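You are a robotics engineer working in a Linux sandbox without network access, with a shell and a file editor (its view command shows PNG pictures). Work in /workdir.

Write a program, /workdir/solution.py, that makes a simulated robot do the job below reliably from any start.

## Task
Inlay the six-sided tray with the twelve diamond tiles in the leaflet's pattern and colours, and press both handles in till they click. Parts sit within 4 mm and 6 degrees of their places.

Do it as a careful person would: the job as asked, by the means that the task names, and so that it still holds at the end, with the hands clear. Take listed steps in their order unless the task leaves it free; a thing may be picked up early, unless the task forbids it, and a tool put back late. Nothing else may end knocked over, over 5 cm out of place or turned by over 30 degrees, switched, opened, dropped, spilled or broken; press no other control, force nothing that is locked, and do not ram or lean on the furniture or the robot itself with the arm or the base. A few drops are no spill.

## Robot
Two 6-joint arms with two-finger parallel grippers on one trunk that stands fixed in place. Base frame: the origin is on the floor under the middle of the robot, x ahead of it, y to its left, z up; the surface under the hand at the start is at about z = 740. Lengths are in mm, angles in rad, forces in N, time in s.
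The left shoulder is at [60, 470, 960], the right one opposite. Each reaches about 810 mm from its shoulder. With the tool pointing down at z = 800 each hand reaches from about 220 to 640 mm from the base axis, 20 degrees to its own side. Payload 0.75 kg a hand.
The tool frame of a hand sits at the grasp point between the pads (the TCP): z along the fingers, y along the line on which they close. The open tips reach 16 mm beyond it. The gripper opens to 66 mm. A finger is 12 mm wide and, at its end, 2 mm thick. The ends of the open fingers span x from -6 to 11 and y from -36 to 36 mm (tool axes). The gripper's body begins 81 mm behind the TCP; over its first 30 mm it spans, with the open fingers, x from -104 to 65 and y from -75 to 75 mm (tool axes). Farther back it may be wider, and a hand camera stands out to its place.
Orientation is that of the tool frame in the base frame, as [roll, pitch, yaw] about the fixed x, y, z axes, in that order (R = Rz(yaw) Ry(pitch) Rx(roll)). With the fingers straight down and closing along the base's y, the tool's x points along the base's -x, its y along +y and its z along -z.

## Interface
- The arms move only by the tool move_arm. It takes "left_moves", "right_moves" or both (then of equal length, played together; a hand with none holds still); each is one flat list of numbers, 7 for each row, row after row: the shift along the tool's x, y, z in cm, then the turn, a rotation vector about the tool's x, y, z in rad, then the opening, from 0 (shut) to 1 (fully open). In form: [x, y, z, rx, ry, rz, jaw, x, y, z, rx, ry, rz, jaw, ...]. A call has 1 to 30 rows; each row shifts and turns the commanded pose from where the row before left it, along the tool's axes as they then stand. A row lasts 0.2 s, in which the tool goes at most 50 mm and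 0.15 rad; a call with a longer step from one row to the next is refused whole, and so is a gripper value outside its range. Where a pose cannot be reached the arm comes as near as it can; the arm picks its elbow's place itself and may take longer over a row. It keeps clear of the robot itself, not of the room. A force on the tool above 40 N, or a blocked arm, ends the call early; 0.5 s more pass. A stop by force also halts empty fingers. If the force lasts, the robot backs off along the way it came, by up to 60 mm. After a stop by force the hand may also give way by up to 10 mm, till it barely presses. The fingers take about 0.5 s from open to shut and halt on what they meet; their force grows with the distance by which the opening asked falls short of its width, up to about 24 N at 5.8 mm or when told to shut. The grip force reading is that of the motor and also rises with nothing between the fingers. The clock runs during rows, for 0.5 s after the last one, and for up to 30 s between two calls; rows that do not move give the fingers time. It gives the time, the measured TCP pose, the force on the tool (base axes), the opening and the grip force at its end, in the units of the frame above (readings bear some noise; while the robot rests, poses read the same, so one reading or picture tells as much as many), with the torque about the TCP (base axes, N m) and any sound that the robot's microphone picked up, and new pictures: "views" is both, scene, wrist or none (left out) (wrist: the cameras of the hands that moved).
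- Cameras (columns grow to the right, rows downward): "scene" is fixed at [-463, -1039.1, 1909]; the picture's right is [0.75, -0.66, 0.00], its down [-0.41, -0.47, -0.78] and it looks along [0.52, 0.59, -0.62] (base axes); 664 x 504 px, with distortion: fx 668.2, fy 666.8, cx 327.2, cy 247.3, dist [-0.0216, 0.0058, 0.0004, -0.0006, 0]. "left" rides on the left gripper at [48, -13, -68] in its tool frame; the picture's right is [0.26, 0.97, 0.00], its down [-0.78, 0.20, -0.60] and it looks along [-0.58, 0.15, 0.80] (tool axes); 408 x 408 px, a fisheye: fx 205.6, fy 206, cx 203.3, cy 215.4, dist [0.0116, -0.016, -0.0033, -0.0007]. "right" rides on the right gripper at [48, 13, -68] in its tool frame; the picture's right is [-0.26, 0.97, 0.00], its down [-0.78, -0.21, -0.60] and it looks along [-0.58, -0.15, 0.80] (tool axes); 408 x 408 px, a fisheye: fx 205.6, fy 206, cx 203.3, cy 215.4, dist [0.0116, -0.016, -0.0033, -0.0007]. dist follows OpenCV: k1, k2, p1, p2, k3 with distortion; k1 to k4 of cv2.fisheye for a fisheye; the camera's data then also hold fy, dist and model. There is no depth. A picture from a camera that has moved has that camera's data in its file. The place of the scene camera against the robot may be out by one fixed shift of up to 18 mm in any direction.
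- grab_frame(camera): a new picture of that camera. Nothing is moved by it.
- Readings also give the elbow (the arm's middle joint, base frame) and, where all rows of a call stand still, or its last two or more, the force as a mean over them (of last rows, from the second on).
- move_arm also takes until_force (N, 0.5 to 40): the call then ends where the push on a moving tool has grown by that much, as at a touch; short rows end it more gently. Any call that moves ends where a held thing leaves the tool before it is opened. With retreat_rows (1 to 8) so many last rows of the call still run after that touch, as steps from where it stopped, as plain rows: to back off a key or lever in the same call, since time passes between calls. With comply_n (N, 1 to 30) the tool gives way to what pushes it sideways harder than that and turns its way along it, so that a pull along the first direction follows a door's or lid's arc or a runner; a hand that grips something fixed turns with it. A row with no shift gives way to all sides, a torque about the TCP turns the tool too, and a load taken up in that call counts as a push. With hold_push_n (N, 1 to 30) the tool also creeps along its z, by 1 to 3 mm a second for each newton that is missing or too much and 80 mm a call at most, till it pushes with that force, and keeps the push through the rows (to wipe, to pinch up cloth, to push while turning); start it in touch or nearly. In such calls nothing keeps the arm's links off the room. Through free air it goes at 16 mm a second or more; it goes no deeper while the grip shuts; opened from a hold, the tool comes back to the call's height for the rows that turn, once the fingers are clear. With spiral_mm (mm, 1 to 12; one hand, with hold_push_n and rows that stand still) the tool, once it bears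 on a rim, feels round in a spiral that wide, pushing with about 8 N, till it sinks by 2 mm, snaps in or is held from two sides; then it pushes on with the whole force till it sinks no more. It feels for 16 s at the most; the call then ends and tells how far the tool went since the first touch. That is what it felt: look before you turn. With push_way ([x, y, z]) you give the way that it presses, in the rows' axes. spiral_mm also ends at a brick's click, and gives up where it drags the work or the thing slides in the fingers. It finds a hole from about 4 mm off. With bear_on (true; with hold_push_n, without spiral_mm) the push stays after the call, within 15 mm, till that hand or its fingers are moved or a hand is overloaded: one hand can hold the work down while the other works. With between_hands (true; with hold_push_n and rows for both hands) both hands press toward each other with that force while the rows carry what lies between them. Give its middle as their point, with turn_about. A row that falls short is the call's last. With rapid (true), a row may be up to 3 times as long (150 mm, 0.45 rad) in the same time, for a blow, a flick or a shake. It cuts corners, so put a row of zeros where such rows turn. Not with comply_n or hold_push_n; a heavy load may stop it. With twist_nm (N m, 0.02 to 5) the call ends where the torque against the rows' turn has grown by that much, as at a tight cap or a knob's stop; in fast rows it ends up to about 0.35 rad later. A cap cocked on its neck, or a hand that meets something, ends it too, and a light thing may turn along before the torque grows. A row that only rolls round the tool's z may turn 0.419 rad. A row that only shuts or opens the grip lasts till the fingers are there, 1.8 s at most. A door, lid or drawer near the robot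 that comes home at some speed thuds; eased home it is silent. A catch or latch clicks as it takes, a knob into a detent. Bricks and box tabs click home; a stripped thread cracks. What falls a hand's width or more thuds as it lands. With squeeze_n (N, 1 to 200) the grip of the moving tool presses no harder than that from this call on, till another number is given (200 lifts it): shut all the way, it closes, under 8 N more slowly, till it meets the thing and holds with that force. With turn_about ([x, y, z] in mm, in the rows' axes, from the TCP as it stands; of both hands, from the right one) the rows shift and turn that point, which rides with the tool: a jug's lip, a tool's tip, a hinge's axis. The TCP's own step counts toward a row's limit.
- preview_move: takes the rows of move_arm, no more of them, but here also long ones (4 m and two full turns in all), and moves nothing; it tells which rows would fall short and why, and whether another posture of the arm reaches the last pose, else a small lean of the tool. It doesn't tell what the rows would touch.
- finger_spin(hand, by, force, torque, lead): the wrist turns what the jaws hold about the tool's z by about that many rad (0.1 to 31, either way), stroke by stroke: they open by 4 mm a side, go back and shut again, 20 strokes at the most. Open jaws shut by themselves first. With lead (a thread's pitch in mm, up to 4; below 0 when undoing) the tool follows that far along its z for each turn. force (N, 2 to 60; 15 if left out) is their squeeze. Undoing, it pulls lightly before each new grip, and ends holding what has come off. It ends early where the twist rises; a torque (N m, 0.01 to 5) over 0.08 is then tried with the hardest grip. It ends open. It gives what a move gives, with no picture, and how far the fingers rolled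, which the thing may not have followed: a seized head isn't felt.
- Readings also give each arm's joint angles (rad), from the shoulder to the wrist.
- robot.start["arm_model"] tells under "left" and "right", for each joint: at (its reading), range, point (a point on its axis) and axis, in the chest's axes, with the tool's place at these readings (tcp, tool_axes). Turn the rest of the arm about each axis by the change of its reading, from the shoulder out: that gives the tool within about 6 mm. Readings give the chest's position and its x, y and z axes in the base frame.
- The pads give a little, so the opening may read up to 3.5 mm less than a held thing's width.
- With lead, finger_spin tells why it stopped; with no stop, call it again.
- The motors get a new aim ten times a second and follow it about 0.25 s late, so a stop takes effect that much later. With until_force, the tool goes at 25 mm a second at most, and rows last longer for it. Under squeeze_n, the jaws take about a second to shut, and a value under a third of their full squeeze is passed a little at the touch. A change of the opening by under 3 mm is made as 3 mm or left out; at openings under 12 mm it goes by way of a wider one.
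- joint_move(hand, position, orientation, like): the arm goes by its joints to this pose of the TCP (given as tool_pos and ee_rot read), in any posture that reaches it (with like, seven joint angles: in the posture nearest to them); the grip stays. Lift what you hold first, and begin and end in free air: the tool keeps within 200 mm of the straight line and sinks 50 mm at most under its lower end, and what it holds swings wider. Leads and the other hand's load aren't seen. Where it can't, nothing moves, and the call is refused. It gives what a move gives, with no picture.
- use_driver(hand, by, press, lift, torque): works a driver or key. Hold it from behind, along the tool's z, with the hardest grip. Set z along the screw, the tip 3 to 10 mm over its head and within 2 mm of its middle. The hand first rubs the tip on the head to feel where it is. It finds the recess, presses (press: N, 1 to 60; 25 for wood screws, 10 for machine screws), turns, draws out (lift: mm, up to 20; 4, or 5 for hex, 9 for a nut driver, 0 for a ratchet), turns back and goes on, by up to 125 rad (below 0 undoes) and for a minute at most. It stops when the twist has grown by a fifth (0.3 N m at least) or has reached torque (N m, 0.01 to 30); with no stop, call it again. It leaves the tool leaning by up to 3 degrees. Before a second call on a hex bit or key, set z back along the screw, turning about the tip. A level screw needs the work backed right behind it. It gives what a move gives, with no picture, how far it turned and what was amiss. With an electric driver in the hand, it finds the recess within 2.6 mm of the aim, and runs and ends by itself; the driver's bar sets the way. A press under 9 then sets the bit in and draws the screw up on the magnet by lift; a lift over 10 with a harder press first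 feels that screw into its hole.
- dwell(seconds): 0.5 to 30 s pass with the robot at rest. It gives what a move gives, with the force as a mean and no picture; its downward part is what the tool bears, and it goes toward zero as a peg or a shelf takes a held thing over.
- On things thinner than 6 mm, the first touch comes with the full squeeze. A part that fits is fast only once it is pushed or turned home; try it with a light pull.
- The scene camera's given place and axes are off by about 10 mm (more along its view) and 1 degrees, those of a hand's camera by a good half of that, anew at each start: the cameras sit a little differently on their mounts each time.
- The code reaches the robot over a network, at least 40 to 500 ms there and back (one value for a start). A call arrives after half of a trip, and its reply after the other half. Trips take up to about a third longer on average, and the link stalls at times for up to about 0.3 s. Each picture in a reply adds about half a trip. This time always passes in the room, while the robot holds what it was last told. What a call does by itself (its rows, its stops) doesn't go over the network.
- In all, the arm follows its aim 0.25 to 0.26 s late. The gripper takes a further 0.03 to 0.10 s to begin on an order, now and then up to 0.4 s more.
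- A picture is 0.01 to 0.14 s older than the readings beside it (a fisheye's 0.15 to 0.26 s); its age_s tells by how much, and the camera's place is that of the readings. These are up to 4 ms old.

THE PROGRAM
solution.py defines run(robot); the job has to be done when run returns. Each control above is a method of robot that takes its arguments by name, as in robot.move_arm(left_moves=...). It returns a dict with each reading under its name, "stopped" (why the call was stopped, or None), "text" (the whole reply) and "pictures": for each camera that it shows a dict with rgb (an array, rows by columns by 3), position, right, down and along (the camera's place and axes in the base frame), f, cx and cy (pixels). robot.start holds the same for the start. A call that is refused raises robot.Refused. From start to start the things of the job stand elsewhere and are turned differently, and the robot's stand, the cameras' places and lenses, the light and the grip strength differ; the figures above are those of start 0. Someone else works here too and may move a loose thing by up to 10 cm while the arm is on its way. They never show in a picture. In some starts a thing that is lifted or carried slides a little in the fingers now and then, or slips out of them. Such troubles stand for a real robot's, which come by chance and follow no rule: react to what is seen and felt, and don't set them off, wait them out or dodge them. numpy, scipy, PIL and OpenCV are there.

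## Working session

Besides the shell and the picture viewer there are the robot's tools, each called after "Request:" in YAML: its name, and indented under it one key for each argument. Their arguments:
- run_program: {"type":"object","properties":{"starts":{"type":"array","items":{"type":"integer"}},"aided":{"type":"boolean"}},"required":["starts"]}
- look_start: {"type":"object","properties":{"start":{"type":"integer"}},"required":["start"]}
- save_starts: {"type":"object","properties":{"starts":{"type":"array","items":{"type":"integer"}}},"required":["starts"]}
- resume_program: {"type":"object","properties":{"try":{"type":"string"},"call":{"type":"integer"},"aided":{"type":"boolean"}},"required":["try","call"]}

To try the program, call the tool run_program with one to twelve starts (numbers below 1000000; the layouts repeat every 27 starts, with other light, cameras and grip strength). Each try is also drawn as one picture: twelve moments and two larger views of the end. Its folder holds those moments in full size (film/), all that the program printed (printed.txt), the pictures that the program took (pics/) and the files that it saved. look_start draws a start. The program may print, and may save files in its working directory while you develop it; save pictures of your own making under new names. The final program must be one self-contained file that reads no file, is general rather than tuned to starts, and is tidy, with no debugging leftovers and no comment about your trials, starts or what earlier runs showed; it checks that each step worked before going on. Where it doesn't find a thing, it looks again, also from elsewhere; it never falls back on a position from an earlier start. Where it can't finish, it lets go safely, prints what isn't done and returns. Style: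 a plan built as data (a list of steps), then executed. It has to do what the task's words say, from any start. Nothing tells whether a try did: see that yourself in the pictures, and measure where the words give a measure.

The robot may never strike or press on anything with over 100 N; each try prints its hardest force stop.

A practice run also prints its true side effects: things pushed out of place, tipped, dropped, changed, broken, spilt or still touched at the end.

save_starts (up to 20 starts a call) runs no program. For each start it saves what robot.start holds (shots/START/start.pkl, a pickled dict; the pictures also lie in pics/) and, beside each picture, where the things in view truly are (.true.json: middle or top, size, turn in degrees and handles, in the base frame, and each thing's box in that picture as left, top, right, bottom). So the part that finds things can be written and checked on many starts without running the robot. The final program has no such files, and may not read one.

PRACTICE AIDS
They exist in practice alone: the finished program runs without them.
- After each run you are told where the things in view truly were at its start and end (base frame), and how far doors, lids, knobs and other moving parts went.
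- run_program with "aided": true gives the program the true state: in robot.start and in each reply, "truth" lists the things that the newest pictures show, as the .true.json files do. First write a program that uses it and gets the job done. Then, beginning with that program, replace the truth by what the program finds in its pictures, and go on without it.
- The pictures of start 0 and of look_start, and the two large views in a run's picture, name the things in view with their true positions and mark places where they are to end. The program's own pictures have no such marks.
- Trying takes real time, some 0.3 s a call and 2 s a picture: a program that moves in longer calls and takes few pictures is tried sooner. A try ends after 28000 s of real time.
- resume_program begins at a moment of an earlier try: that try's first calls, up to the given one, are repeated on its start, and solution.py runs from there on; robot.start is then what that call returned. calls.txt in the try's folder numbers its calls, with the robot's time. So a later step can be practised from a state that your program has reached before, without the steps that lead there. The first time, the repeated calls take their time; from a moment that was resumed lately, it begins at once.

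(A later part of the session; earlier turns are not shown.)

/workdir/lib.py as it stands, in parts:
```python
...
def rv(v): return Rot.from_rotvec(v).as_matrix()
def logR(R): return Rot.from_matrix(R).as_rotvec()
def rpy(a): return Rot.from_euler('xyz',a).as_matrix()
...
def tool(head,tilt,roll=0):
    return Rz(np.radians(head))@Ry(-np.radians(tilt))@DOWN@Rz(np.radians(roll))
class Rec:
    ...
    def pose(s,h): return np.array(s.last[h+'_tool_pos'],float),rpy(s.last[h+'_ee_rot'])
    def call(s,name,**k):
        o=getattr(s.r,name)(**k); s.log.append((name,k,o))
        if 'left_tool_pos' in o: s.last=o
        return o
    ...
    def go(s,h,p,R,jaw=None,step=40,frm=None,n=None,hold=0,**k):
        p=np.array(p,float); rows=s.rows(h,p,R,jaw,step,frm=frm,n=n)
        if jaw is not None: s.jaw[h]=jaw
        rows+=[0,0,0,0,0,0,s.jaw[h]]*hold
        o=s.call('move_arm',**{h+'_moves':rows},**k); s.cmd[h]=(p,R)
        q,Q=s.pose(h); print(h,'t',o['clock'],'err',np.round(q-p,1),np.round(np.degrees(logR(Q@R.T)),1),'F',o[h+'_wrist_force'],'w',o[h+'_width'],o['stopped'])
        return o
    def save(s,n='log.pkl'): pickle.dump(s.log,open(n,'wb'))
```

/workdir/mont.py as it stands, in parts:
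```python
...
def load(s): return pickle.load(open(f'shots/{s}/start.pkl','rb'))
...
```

Request:
run_program:
  starts: [9]
  aided: true

```text
start 9: the program ran to its end; ended at 47 s after 39 calls; force stops 0; side effects: none; picture: runs/004_start9/film.png
truly, at the start (base frame, mm): cream diamond tile middle [309.0, 265.0, 761.0], turned -69.0 degrees; cream diamond tile middle [540.0, -144.0, 761.0], turned 153.0 degrees; cream diamond tile middle [448.0, 427.0, 761.0], turned -88.0 degrees; cream diamond tile middle [448.0, -277.0, 761.0], turned -93.0 degrees; green diamond tile middle [438.0, -157.0, 761.0], turned -95.0 degrees; green diamond tile middle [526.0, 307.0, 761.0], turned -88.0 degrees; green diamond tile middle [536.0, -277.0, 761.0], turned -93.0 degrees; green diamond tile middle [324.0, 468.0, 761.0], turned 33.0 degrees; blue diamond tile middle [550.0, 470.0, 761.0], turned -25.0 degrees; blue diamond tile middle [350.0, -157.0, 761.0], turned -93.0 degrees; blue diamond tile middle [438.0, 307.0, 761.0], turned -86.0 degrees; blue diamond tile middle [355.0, -326.0, 761.0], turned -112.0 degrees; brass handle middle [621.0, 323.0, 762.0], turned -87.0 degrees; brass handle middle [631.0, -300.0, 762.0], turned -40.0 degrees; six-sided tray middle [495.0, 75.0, 765.0], turned -90.0 degrees; inlay carrying board middle [475.0, 75.0, 753.0], turned -90.0 degrees
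truly, at the end (base frame, mm): cream diamond tile middle [309.0, 265.0, 761.0], turned -69.0 degrees; cream diamond tile middle [540.0, -144.0, 761.0], turned 153.0 degrees; cream diamond tile middle [448.0, 427.0, 761.0], turned -88.0 degrees; cream diamond tile middle [448.0, -277.0, 761.0], turned -93.0 degrees; green diamond tile middle [438.0, -157.0, 761.0], turned -95.0 degrees; green diamond tile middle [526.0, 307.0, 761.0], turned -88.0 degrees; green diamond tile middle [536.0, -277.0, 761.0], turned -93.0 degrees; green diamond tile middle [324.0, 468.0, 761.0], turned 33.0 degrees; blue diamond tile middle [550.0, 470.0, 761.0], turned -25.0 degrees; blue diamond tile middle [350.0, -157.0, 761.0], turned -93.0 degrees; blue diamond tile middle [438.0, 307.0, 761.0], turned -86.0 degrees; blue diamond tile middle [355.0, -326.0, 761.0], turned -112.0 degrees; brass handle middle [621.0, 323.0, 762.0], turned -87.0 degrees; brass handle middle [631.0, -300.0, 762.0], turned -40.0 degrees; six-sided tray middle [494.0, 76.0, 765.0], turned -90.0 degrees; inlay carrying board middle [475.0, 75.0, 753.0], turned -90.0 degrees
posture reaches the last pose from here)', 'truth': [{'name': 'cream diamond tile', 'centre': [309.0, 265.0, 761.0], 'size': [96.0, 55.0, 12.0], 'yaw': -69.0, 'tilt': 0, 'foot_top_z': [755.0, 767.0]}, {'name': 'cream diamond tile', 'centre': [540.0, -144.0, 761.0], 'size': [96.0, 55.0, 12.0], 'yaw': 153.0, 'tilt': 0, 'foot_top_z': [755.0, 767.0]}, {'name': 'cream diamond tile', 'centre': [448.0, 427.0, 761.0], 'size': [96.0, 55.0, 12.0], 'yaw': -88.0, 'tilt': 0, 'foot_top_z': [755.0, 767.0]}, {'name': 'cream diamond tile', 'centre': [448.0, -277.0, 761.0], 'size': [96.0, 55.0, 12.0], 'yaw': -93.0, 'tilt': 0, 'foot_top_z': [755.0, 767.0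]}, {'name': 'green diamond tile', 'centre': [438.0, -157.0, 761.0], 'size': [96.0, 55.0, 12.0], 'yaw': -95.0, 'tilt': 0, 'foot_top_z': [755.0, 767.0]}, {'name': 'green diamond tile', 'centre': [526.0, 307.0, 761.0], 'size': [96.0, 55.0, 12.0], 'yaw': -88.0, 'tilt': 0, 'foot_top_z': [755.0, 767.0]}, {'name': 'green diamond tile', 'centre': [536.0, -277.0, 761.0], 'size': [96.0, 55.0, 12.0], 'yaw': -93.0, 'tilt': 0, 'foot_top_z': [755.0, 767.0]}, {'name': 'green diamond tile', 'centre': [324.0, 468.0, 761.0], 'size': [96.0, 55.0, 12.0], 'yaw': 33.0, 'tilt': 0, 'foot_top_z': [755.0, 767.0]}, {'name': 'blue diamond tile', 'centre': [550.0, 470.0, 761.0], 'size': [96.0, 55.0, 12.0], 'yaw': -25.0, 'tilt': 0, 'foot_top_z': [755.0, 767.0]}, {'name': 'blue diamond tile', 'centre': [350.0, -157.0, 761.0], 'size': [96.0, 55.0, 12.0], 'yaw': -93.0, 'tilt': 0, 'foot_top_z': [755.0, 767.0]}, {'name': 'blue diamond tile', 'centre': [438.0, 307.0, 761.0], 'size': [96.0, 55.0, 12.0], 'yaw': -86.0, 'tilt': 0, 'foot_top_z': [755.0, 767.0]}, {'name': 'blue diamond tile', 'centre': [355.0, -326.0, 761.0], 'size': [96.0, 55.0, 12.0], 'yaw': -112.0, 'tilt': 0, 'foot_top_z': [755.0, 767.0]}, {'name': 'brass handle', 'centre': [621.0, 323.0, 762.0], 'size': [14.0, 104.0, 46.0], 'yaw': -87.0, 'tilt': 91, 'foot_top_z': [754.0, 769.0]}, {'name': 'brass handle', 'centre': [631.0, -300.0, 762.0], 'size': [14.0, 104.0, 46.0], 'yaw': -40.0, 'tilt': 91, 'foot_top_z': [754.0, 769.0]}, {'name': 'six-sided tray', 'centre': [494.0, 76.0, 765.0], 'size': [273.0, 260.0, 20.0], 'yaw': -90.0, 'tilt': 0, 'foot_top_z': [755.0, 775.0]}, {'name': 'inlay carrying board', 'centre': [475.0, 75.0, 753.0], 'size': [860.0, 350.0, 27.0], 'yaw': -90.0, 'tilt': 0, 'foot_top_z': [740.0, 767.0]}], 'pictures': {}}
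dict_keys(['stopped', 'text', 'taken', 'truth', 'pictures']) taken
```

```bash
cd /workdir; ls runs/004_start9 runs/004_start9/*/; cut -c1-700 runs/004_start9/printed.txt; head -5 runs/004_start9/calls.txt | cut -c1-300
```

```text
runs/004_start9:
calls.txt
film
film.png
log.pkl
pics
printed.txt
solution.py

runs/004_start9/film/:
00_0s.png
01_5s.png
02_11s.png
03_17s.png
04_22s.png
05_29s.png
06_29s.png
07_37s.png
08_44s.png
09_46s.png
10_47s.png
11_47s.png

runs/004_start9/pics/:
000_left.json
000_left.png
000_right.json
000_right.png
000_scene.json
000_scene.png
001_left.json
001_left.png
033_left.json
033_left.png
034_left.json
034_left.png
035_left.json
035_left.png
037_left.json
037_left.png
038_left.json
038_left.png
039_left.json
039_left.png
041_left.json
041_left.png
042_left.json
042_left.png
044_left.json
044_left.png
044_scene.json
044_scene.png
046_scene.json
046_scene.png
/workdir/runs/004_start9 ['.link', 'solution.py', 'printed.txt', 'pics'] ['Refused', 'start']
<class 'list'> {'name': 'cream diamond tile', 'centre': [309.0, 265.0, 761.0], 'size': [96.0, 55.0, 12.0], 'yaw': -69.0, 'tilt': 0, 'foot_top_z': [755.0, 767.0]}
left t 2.1 err [-3.   2.8 -0.5] [0.4 0.6 0.3] F [-4.0, 2.9, 0.1] w 65.9 None
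clock: 2.1
left_tool_pos: [477.0, 102.8, 899.5]
left_ee_rot: [-3.14, 0.162, 2.449]
left_wrist_force: [-4.0, 2.9, 0.1]
left_moment: [0.03, 0.03, 0.01]
left_width: 65.9
left_grasp_force: 0.2
left_joint angles: [0.723, 0.658, 0.0, 1.129, -0.003, 1.194, 0.03]
left_elbow: [233.1, 317.1, 1160.9]
right_tool_pos: [328.1, -130.2, 1055.8]
right_ee_rot: [-3.128, -0.014, -3.137]
right_wrist_force: [1.6, 0.1, 0.9]
right_moment: [-0.02, 0.03, 0.01]
right_width: 65.9
right_grasp_force: 0.0
right_joint angles: [0.902, 0.272, 0.0, 1.223, 0.002, 1.667, 0.895]
right_elbow: [145.9, -362.0, 1233.0]
left joints allow a turn about the tool's z of: [2.967, -2.967]
chest position: [0.0, 0.1, 960.0]
chest axes: [[1.0, 0.0, 0.0], [0.0, 1.0, 0.0], [0.0, 0.0, 1.0]]
dict_keys(['stopped', 'text', 'clock', 'left_tool_pos', 'left_ee_rot', 'left_wrist_force', 'left_moment', 'left_width', 'left_grasp_force', 'left_joint angles', 'left_elbow', 'right_tool_pos', 'right_ee_rot', 'right_wrist_force', 'right_moment', 'right_width', 'right_grasp_force', 'right_joint angles', 'right_elbow', "left joints allow a turn about the tool's z of", 'chest position', 'chest axes', 'truth', 'pictures'])
left t 3.0 err [-1.8  1.8 -0.6] [0.2 0.5 0.1] F [-4.0, 2.8, 0.2] w 65.9 None
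left t 3.8 err [-1.7  1.8 -0.5] [0.2 0.5 0.1] F [-4.2, 3.3, -1.1] w 65.9 None
left t 4.6 err [-1.6  1.7 -0.5] [0.2 0.5 0.1] F [-3.7, 2.8, -1.0] w 65.9 None
left t 5.4 err [-1.4  0.7 -0.5] [0.1 0.4 0.1] F [-3.5, 3.2, -0.2] w 65.9 None
left t 6.2 err [-1.9  0.4  0.2] [0.1 0.4 0.1] F [-3.9, 4.1, -0.4] w 65.9 None
left t 7.0 err [-2.   0.6 -0.2] [0.2 0.5 0.1] F [-4.3, 3.4, 0.2] w 65.9 None
left t 7.8 err [-2.   0.   0.4] [0.1 0.4 0.1] F [-4.0, 3.0, -0.2] w 65.9 None
left t 8.7 err [-2.2 -0.8  1.1] [0.1 0.4 0.1] F [-3.6, 2.6, -1.3] w 65.9 None
left t 9.4 err [-1.8 -0.3  0.5] [0.1 0.4 0.1] F [-3.7, 4.1, -0.4] w 65.9 None
left t 10.2 err [-1.7 -0.6  0.5] [0.1 0.4 0.1] F [-4.2, 4.0, -0.4] w 65.9 None
left t 11.1 err [-1.8 -0.5 -0.1] [0.2 0.5 0.1] F [-4.4, 2.0, 0.2] w 65.9 None
left t 11.9 err [-1.8 -0.3 -0.7] [0.2 0.5 0.1] F [-1.4, 1.9, -0.7] w 65.9 None
left t 12.7 err [-1.5 -0.3 -0.8] [0.2 0.5 0.1] F [-3.9, 3.6, -0.1] w 65.9 None
left t 13.4 err [-1.5 -0.3 -1.7] [0.2 0.5 0.1] F [-2.9, 1.0, 0.4] w 65.9 None
left t 14.2 err [-2.2  0.3 -2.6] [0.4 0.8 0.1] F [-3.9, 1.7, -0.1] w 65.9 None
left t 15.1 err [-1.9 -0.9 -2.4] [0.3 0.7 0.1] F [-0.7, 1.4, 0.1] w 65.9 None
left t 15.9 err [-1.1 -1.8 -2.5] [0.2 0.6 0.1] F [0.9, -0.9, 0.3] w 65.9 None
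left t 16.7 err [-0.3 -2.4 -2.4] [0.2 0.5 0.1] F [3.1, -1.8, 0.6] w 65.9 None
left t 17.5 err [-0.8 -2.7 -4.8] [0.3 0.6 0.1] F [2.4, -2.1, 0.2] w 65.9 None
left t 18.3 err [-0.3 -2.1 -6.3] [0.3 0.7 0.1] F [2.9, -3.2, 0.4] w 65.9 None
left t 19.2 err [-0.3 -1.7 -7.9] [0.5 0.9 0.1] F [2.9, -3.2, -0.3] w 65.9 None
left t 20.0 err [-0.3 -1.6 -6.9] [0.5 0.9 0.1] F [1.6, -2.2, -0.6] w 65.9 None
left t 20.8 err [ 0.5 -2.1 -5.7] [0.3 0.7 0.1] F [3.2, -1.8, 0.9] w 65.9 None
left t 21.6 err [ 0.5 -2.  -4.7] [0.3 0.7 0.2] F [3.5, -2.9, 0.3] w 65.9 None
left t 22.4 err [ 0.1 -1.7 -4.9] [0.3 0.7 0.2] F [3.0, -2.8, 0.1] w 65.9 None
left t 23.2 err [ 0.2 -1.8 -3.9] [0.2 0.6 0.2] F [1.9, -1.5, -0.1] w 65.9 None
left t 24.0 err [-0.4 -1.2 -4.5] [0.4 0.8 0.2] F [3.2, -3.2, -0.3] w 65.9 None
left t 25.0 err [-3.4  0.9  1. ] [ 0.3  0.8 -0.1] F [-3.8, 3.0, 0.3] w 65.9 None
left t 26.5 err [ -2.5   0.1 -11.5] [ 0.8  1.  -0. ] F [4.1, -3.5, -1.8] w 65.9 None
left t 29.2 err [-4.  -1.8 -7.7] [ 0.4  1.2 -0.5] F [0.0, -0.6, -0.7] w 65.9 None
left t 31.1 err [-0.1  0.9 -7.5] [0.1 0.8 0.7] F [3.8, -1.3, -2.2] w 65.9 None
left t 33.9 err [-4.4 -7.3 -0.3] [-1.   0.3  0.5] F [-2.0, 2.0, 0.4] w 65.9 None
left t 36.6 err [-4.3  1.  -1.5] [-0.6  0.6  0. ] F [-3.2, 1.9, 0.1] w 65.9 None
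left t 40.0 err [-2.4 -0.5 -0.6] [-0.7  0.6  0.9] F [-6.2, 2.2, 0.9] w 65.9 None
left t 44.1 err [ -3.3  -4.1 -11.9] [-0.6  1.5 -0.1] F [4.1, -0.7, -1.7] w 33.0 None
left t 46.3 err [ 0.5 -3.7 -6.4] [-0.8  0.6  0.1] F [3.4, -0.7, -0.7] w 0.0 None
{'stopped': None, 'text': 'left hand would fall short: row 1 (row 1: joint 2 at its end (1 is at the shoulder); short by 27.0 mm and 0.07 rad; no clear posture reaches the last pose from here)', 'left hand would fall short': 'row 1 (row 1: joint 2 at its end (1 is at the shoulder); short by 27.0 mm and 0.07 rad; no clear posture reaches the last pose from here)', 'truth': [{'name': 'cream diamond tile', 'centre': [309.0, 265.0, 761.0], 'size': [96.0, 55.0, 12.0], 'yaw': -69.0, 'tilt': 0, 'foot_top_z': [755.0, 767.0]}, {'name': 'cream diamond tile', 'centre': [540.0, -144.0, 761.0], 'size': [96.0, 55.0, 12.0], 'yaw': 153.0, 'tilt': 0, 'foot_top_z': [755.0, 767.0]}, {'name': 'cream diamond til
dict_keys(['stopped', 'text', 'taken', 'truth', 'pictures']) taken
1 2.1 s move_arm
2 3.0 s move_arm
3 3.8 s move_arm
4 4.6 s move_arm
5 5.4 s move_arm
```

```bash
cd /workdir; cat > vw.py <<'E'
import sys,cv2,numpy as np
# usage: vw.py cols scale files...
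n=int(sys.argv[1]); sc=float(sys.argv[2]); ims=[]
for f in sys.argv[3:]:
    im=cv2.resize(cv2.imread(f),None,fx=sc,fy=sc,interpolation=cv2.INTER_CUBIC if sc>1 else cv2.INTER_AREA)
    cv2.putText(im,f.split('/')[-1][:-4],(3,16),0,0.55,(0,255,255),1); ims.append(im)
h=max(i.shape[0] for i in ims); w=max(i.shape[1] for i in ims)
ims=[cv2.copyMakeBorder(i,0,h-i.shape[0],0,w-i.shape[1],0) for i in ims]
while len(ims)%n: ims.append(np.zeros_like(ims[0]))
cv2.imwrite('/workdir/v/m.png',np.vstack([np.hstack(ims[i:i+n]) for i in range(0,len(ims),n)]))
E
cd runs/004_start9/pics; python3 /workdir/vw.py 3 1.6 0{01,33,34,35,37,38,39,41,42}_left.png
```

```text
(no output)
```

View /workdir/v/m.png

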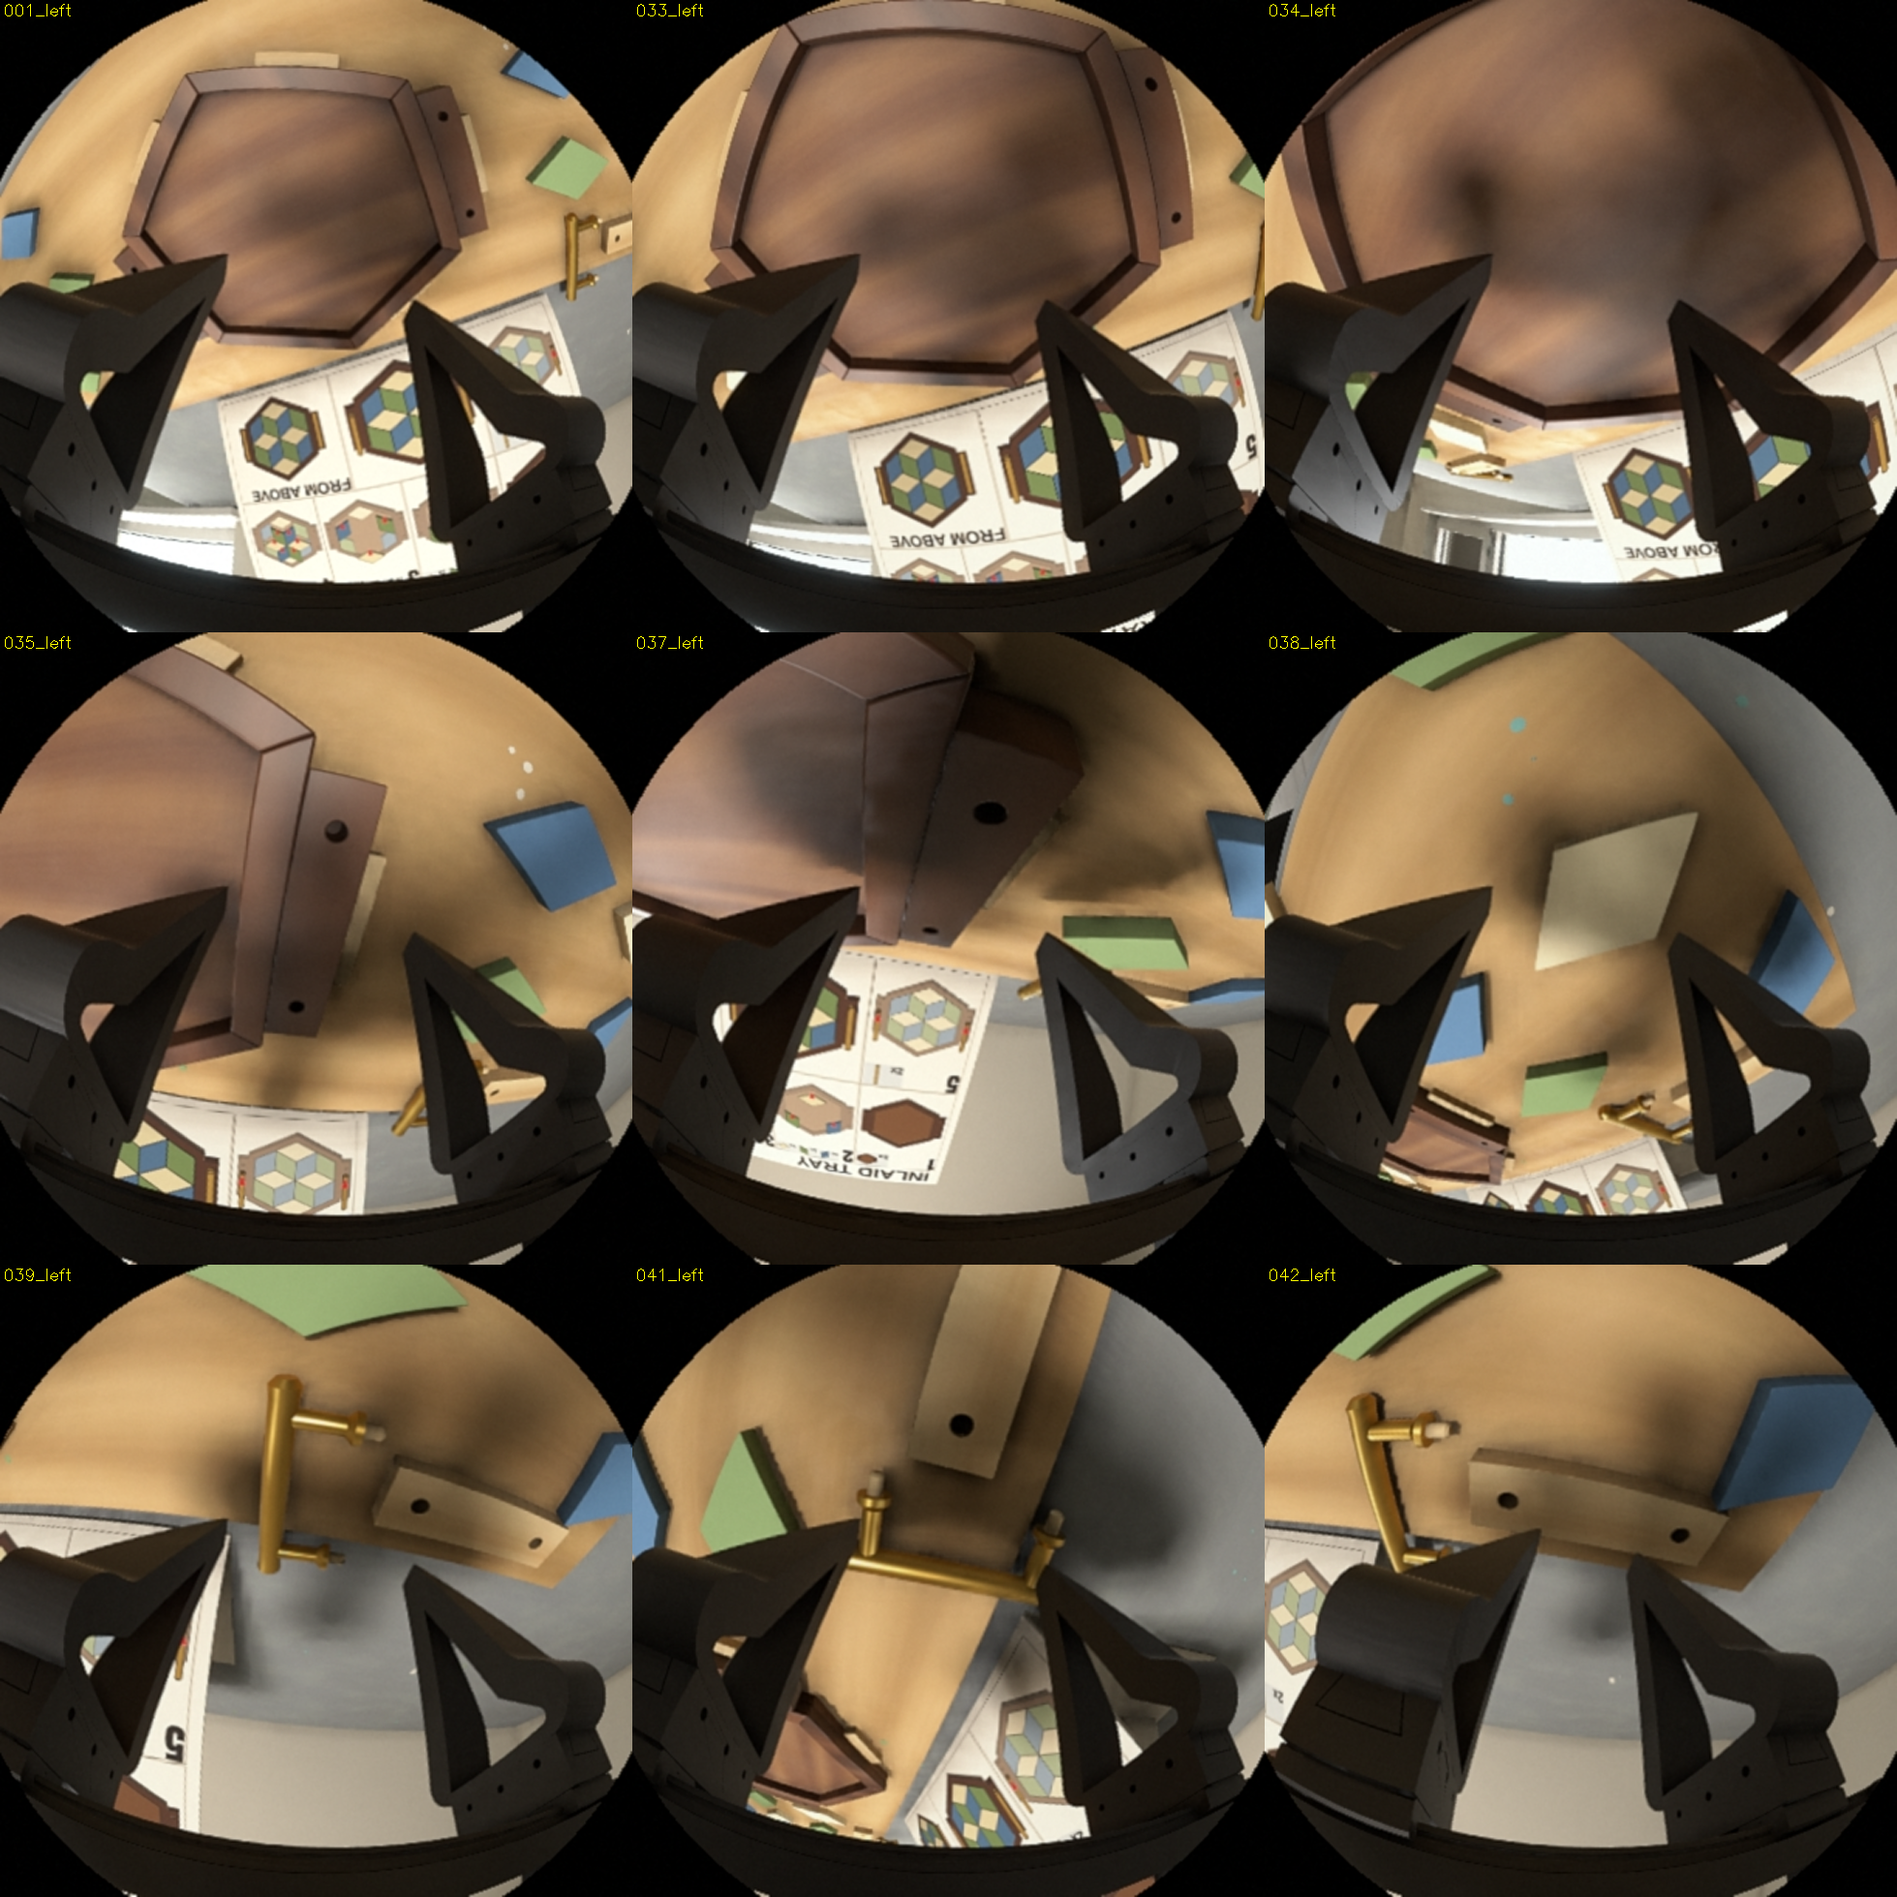

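```bash
cd /workdir; cat > zoom.py <<'E'
import sys,cv2,numpy as np
# usage: zoom.py scale gamma file x0 y0 x1 y1 [file ...]
sc=int(sys.argv[1]); g=float(sys.argv[2]); a=sys.argv[3:]; ims=[]
for i in range(0,len(a),5):
    x0,y0,x1,y1=map(int,a[i+1:i+5]); im=cv2.imread(a[i])[y0:y1,x0:x1]
    im=(255*(im/255.)**g).astype(np.uint8)
    im=cv2.resize(im,None,fx=sc,fy=sc,interpolation=cv2.INTER_CUBIC)
    for x in range((x0+19)//20*20,x1,20):
        X=int((x-x0+.5)*sc); cv2.line(im,(X,0),(X,8),(0,255,255)); cv2.putText(im,str(x),(X-10,20),0,.4,(0,255,255))
    for y in range((y0+19)//20*20,y1,20):
        Y=int((y-y0+.5)*sc); cv2.line(im,(0,Y),(8,Y),(0,255,255)); cv2.putText(im,str(y),(10,Y+4),0,.4,(0,255,255))
    ims.append(im)
h=max(i.shape[0] for i in ims)
cv2.imwrite('/workdir/v/m.png',np.hstack([cv2.copyMakeBorder(i,0,h-i.shape[0],0,4,0) for i in ims]))
E
cd runs/004_start9/pics; python3 /workdir/zoom.py 5 0.6 001_left.png 60 20 330 240 035_left.png 130 40 260 280
```

```text
(no output)
```

View /workdir/v/m.png

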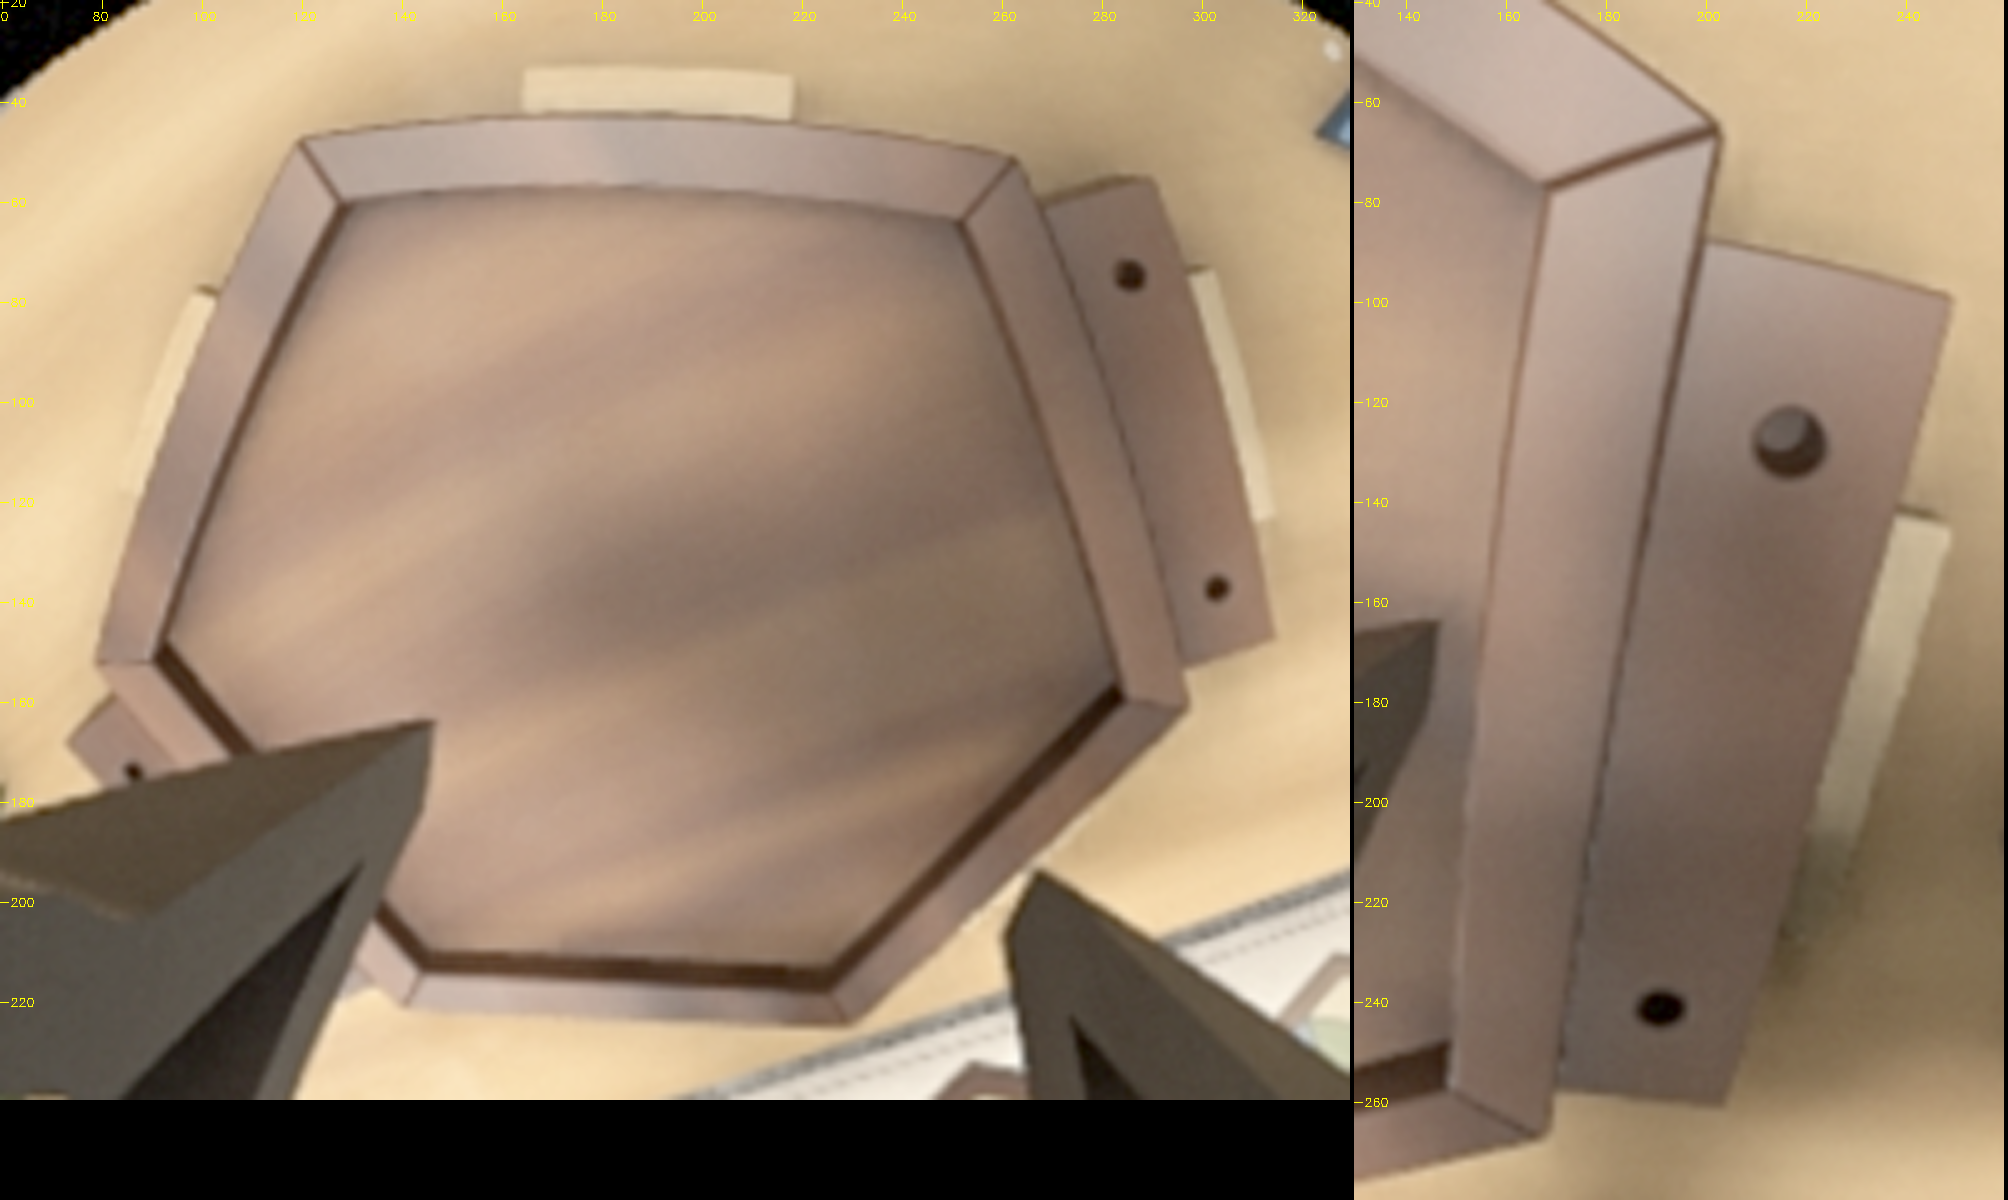

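```bash
cd /workdir; cat >> lib.py <<'E'
def proj(pic,P,C=None,R=None):
    if C is None: C=pic['position']; R=camR(pic)
    q=(np.asarray(P,float)-C)@R; d=pic['dist']
    if pic['model']=='fisheye':
        r=np.hypot(q[...,0],q[...,1])+1e-9; t=np.arctan2(r,q[...,2]); t2=t*t
        s=t*(1+t2*(d[0]+t2*(d[1]+t2*(d[2]+t2*d[3]))))/r; x,y=q[...,0]*s,q[...,1]*s
    else:
        x,y=q[...,0]/q[...,2],q[...,1]/q[...,2]; r2=x*x+y*y; s=1+r2*(d[0]+r2*(d[1]+r2*d[4]))
        x,y=x*s+2*d[2]*x*y+d[3]*(r2+2*x*x),y*s+d[2]*(r2+2*y*y)+2*d[3]*x*y
    return np.stack([pic['f']*x+pic['cx'],pic['fy']*y+pic['cy']],-1)
def camR(pic):
    u,_,vt=np.linalg.svd(np.array([pic['right'],pic['down'],pic['along']]).T); return u@vt
def rays(pic,uv):
    import cv2
    uv=np.asarray(uv,float); x=(uv[...,0]-pic['cx'])/pic['f']; y=(uv[...,1]-pic['cy'])/pic['fy']; d=pic['dist']
    r=np.hypot(x,y)+1e-12; t=r.copy()
    for i in range(12): t2=t*t; t=r/(1+t2*(d[0]+t2*(d[1]+t2*(d[2]+t2*d[3]))))
    return np.stack([x/r*np.sin(t),y/r*np.sin(t),np.cos(t)],-1)
def loadlog(run): return pickle.load(open(f'/workdir/runs/{run}/log.pkl','rb'))
E
python3 - <<'E'
from lib import *
from scipy.optimize import least_squares
L=loadlog('004_start9'); pics=[o['pictures']['left'] for n,k,o in L if 'left' in o.get('pictures',{})]
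p=pics[1]; p2=pics[4]
f=lambda a:np.array(a)/5+[59.5,19.5]
g=lambda a:(np.array(a)-[1354,0])/5+[129.5,39.5]
outer=f([(300,140),(1017,157),(1190,708),(853,1026),(403,1010),(96,662)])
inner=f([(341,204),(960,222),(1125,700),(833,993),(420,973),(153,659)])
floor=f([(1114,682),(828,970),(426,950),(165,642)])
holes=f([(1129,275),(1217,588),(133,772)]); lug=f([(1153,180),(1276,637),(66,742)])
ang=np.radians([180,120,60,0,-60,-120]); H=np.c_[np.cos(ang),np.sin(ang),0*ang]
c=np.array([495,75,775.])
def res(x):
    C=p['position']+x[:3]; R=rv(x[3:6])@camR(p); C2=p2['position']+x[6:9]; R2=rv(x[9:12])@camR(p2)
    ri,dep,hx,hy,lx,ly,lz=x[12:]
    Hh=np.array([[-hx,hy,lz],[hx,hy,lz],[-hx,-hy,lz]]); Lg=np.array([[-lx,ly,lz],[lx,ly,lz],[-lx,-ly,lz]])
    r=[proj(p,c+130*H,C,R)-outer,proj(p,c+ri*H,C,R)-inner,proj(p,c+ri*H[2:]-[0,0,dep],C,R)-floor,proj(p,c+Hh,C,R)-holes,proj(p,c+Lg,C,R)-lug,
       proj(p2,c+130*H[1:3],C2,R2)-g([(1722,128),(1550,1138)]),proj(p2,c+ri*H[1:3],C2,R2)-g([(1548,188),(1449,1085)]),proj(p2,c+Hh[:2],C2,R2)-g([(1790,442),(1661,1008)]),proj(p2,c+Lg[:2],C2,R2)-g([(1953,297),(1725,1107)])]
    return np.concatenate(r).ravel()
s=least_squares(res,[0]*12+[114,8,38,125,55,136,0])
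print(s.x.round(2),np.degrees(s.x[3:6]),np.degrees(s.x[9:12]),np.abs(s.fun).max(),s.fun.std())
# FK check
am=L[0][2]['arm_model']['left']
def fk(q):
    R=np.eye(3); t=np.zeros(3)
    for a,pt,q0,qi in zip(am['axis'],am['point'],am['at'],q):
        a=np.array(a)
        if not a.any(): continue
        r=rv(a/np.linalg.norm(a)*(qi-q0)); t=t+R@(pt-r@pt); R=R@r
    return R@am['tcp']+t+[0,0,960],R@np.array(am['tool_axes']).T
for n,k,o in L[::3]:
    if 'left_tool_pos' in o:
        P,R=fk(o['left_joint angles']); print((P-o['left_tool_pos']).round(1),np.degrees(logR(R@rpy(o['left_ee_rot']).T)).round(2), o['left_joint angles'])
for n,k,o in L:
    if 'left' in o.get('pictures',{}):
        q=o['pictures']['left']; R=rpy(o['left_ee_rot']); print((R.T@(q['position']-o['left_tool_pos'])).round(1),(R.T@camR(q)).round(3).T.ravel())
E
```

```text
[-9.2600e+00  5.6700e+00  1.6490e+01  5.0000e-02  0.0000e+00 -2.0000e-02
 -1.0900e+00  4.5000e-01  1.3910e+01  4.0000e-02  2.0000e-02 -5.0000e-02
  1.1308e+02  8.5500e+00  3.6160e+01  1.2507e+02  5.3790e+01  1.3704e+02
  6.7000e-01] [ 3.0625176   0.11833    -1.13921591] [ 2.06279286  1.41501928 -2.86815415] 0.6636564065441632 0.27153533940534313
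[-0.   0.3 -0.7] [ 0.13  0.01 -0.03] [0.883, 0.168, 0.0, 1.44, 0.0, 1.557, 0.878]
[ 0.1 -0.5  0.7] [-0.01 -0.1   0.01] [0.723, 0.661, 0.0, 1.122, -0.002, 1.192, 0.026]
[-0.3 -0.3  0.4] [ 0.08 -0.02 -0.1 ] [0.723, 0.668, 0.0, 1.108, -0.002, 1.199, 0.024]
[-0.4 -0.4  0.2] [-0.    0.04 -0.02] [0.721, 0.679, 0.0, 1.086, 0.0, 1.21, 0.023]
[ 0.4  0.4 -0.1] [0.01 0.03 0.09] [0.717, 0.684, 0.0, 1.075, 0.0, 1.218, 0.021]
[ 0.3 -0.  -0. ] [0.01 0.03 0.09] [0.717, 0.684, 0.0, 1.07, 0.0, 1.223, 0.021]
[0.1 0.1 0.3] [0.03 0.02 0.04] [0.716, 0.684, 0.0, 1.068, 0.0, 1.227, 0.019]
[-0.2 -0.6  0.5] [-0.09 -0.03  0.01] [0.712, 0.684, 0.0, 1.08, 0.002, 1.216, 0.014]
[-0.  -0.2 -0.1] [-0.08 -0.04  0.07] [0.709, 0.684, 0.0, 1.087, 0.002, 1.208, 0.012]
[-0.2 -0.1  0.4] [-0.01  0.05 -0.05] [0.709, 0.682, 0.0, 1.093, 0.002, 1.204, 0.012]
[ 0.2 -0.3  0.4] [-0.08 -0.03 -0.01] [0.7, 0.826, 0.0, 1.237, 0.168, 0.778, -0.449]
[-0.5 -0.1 -0.2] [ 0.01  0.06 -0.02] [0.122, 0.412, 0.0, 1.943, 0.023, 0.791, -0.934]
[ 0.4 -0.2  0.2] [-0.07 -0.09  0.06] [0.138, 0.675, 0.0, 1.456, -0.052, 0.689, 0.173]
[ 48.1 -13.3 -68.3] [ 0.257  0.966 -0.    -0.775  0.206 -0.597 -0.577  0.154  0.802]
[ 47.  -13.4 -68.5] [ 0.256  0.967  0.001 -0.776  0.206 -0.596 -0.577  0.152  0.803]
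[ 47.2 -13.8 -68.4] [ 0.257  0.966 -0.    -0.775  0.206 -0.597 -0.577  0.154  0.802]
[ 46.8 -13.7 -68.3] [ 0.255  0.967  0.001 -0.776  0.206 -0.597 -0.577  0.152  0.802]
[ 47.8 -13.6 -68.6] [ 0.257  0.966  0.    -0.776  0.206 -0.596 -0.576  0.153  0.803]
[ 47.6 -13.4 -68.4] [ 0.256  0.967 -0.    -0.776  0.206 -0.596 -0.576  0.153  0.803]
[ 47.  -13.2 -68.6] [ 0.256  0.967 -0.    -0.776  0.206 -0.597 -0.577  0.153  0.802]
[ 47.9 -13.5 -68.7] [ 0.256  0.967  0.001 -0.776  0.206 -0.596 -0.576  0.152  0.803]
[ 46.8 -13.2 -68.5] [ 0.257  0.967  0.001 -0.775  0.206 -0.597 -0.578  0.152  0.802]
[ 47.5 -13.7 -68.4] [ 0.256  0.967  0.    -0.776  0.206 -0.597 -0.577  0.153  0.803]
[ 48.2 -13.7 -68.7] [ 0.257  0.967  0.001 -0.776  0.206 -0.596 -0.576  0.152  0.803]
```

```bash
cd /workdir; cat >> lib.py <<'E'
class Kin:
    def __init__(s,am,chest=(0,0,960)):
        k=[0,1,3,4,5,6]; s.k=k
        s.ax=np.array(am['axis'])[k]; s.ax/=np.linalg.norm(s.ax,axis=1)[:,None]
        s.pt=np.array(am['point'])[k]+chest; s.q0=np.array(am['at'])[k]; s.rng=np.array(am['range'])[k]
        s.tcp=np.array(am['tcp'])+chest; u,_,vt=np.linalg.svd(np.array(am['tool_axes']).T); s.R0=u@vt
    def fk(s,q,jac=False):
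        R=np.eye(3); t=np.zeros(3); A=[];P=[]
        for a,pt,d in zip(s.ax,s.pt,q-s.q0):
            A.append(R@a); P.append(R@pt+t)
            r=rv(a*d); t=t+R@(pt-r@pt); R=R@r
        p=R@s.tcp+t
        if jac: A=np.array(A); return p,R@s.R0,np.vstack([np.cross(A,p-np.array(P)).T,A.T])
        return p,R@s.R0
    def ik(s,p,R,q):
        q=np.array(q,float)
        for i in range(40):
            a,B,J=s.fk(q,True); e=np.r_[p-a,200*logR(R@B.T)]; J[3:]*=200
            if np.abs(e).max()<1e-3: break
            d=np.linalg.solve(J.T@J+1*np.eye(6),J.T@e); q+=d/max(1,np.abs(d).max()/.3)
        return q
def Q(o,h): return np.array(o[h+'_joint angles'])[[0,1,3,4,5,6]]
E
cat > solution.py <<'E'
import sys,os
sys.path.insert(0,'/workdir')
def run(robot):
    from lib import Rec,tool,np,Kin,Q
    r=Rec(robot); h='left'; K=Kin(robot.start['arm_model'][h])
    r.go(h,[500,80,850],tool(-50,20))
    q0=K.ik(*r.cmd[h],Q(r.last,h)); tr=[]
    for d in [0.03,0,-.005,-.01,-.015,-.02,-.025,-.03,-.035,-.04,-.035,-.03,-.025,-.02,-.015,-.01,-.005,0,.005,.01,.01,.01,.012,.014,.016,.018,.02]:
        q=q0+d*np.array([1,1,-1,1,1,1]); o=r.go(h,*K.fk(q),n=1)
        print('   ',d,((K.ik(*r.pose(h),q)-q)*1000).round(1),((Q(o,h)-q)*1000).round(1))
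    r.go(h,[510,25,820],tool(-45,20),jaw=0,hold=3,views='wrist')
    r.go(h,[510,25,770],tool(-45,20),step=5,until_force=6,views='wrist')
    p,R=r.pose(h); r.cmd[h]=(p,tool(-45,20))
    r.go(h,*r.cmd[h])
    for i in range(8):
        o=r.go(h,r.cmd[h][0]+[-10,0,0],r.cmd[h][1],step=5)
        print(r.pose(h)[0],[(t['centre'],t['yaw']) for t in o['truth'] if 'tile' not in t['name']])
        if o['stopped']: break
    r.call('grab_frame',camera='left')
    r.go(h,r.cmd[h][0]+[30,0,60],r.cmd[h][1],views='both')
    r.save()
E
```

```text
(no output)
```

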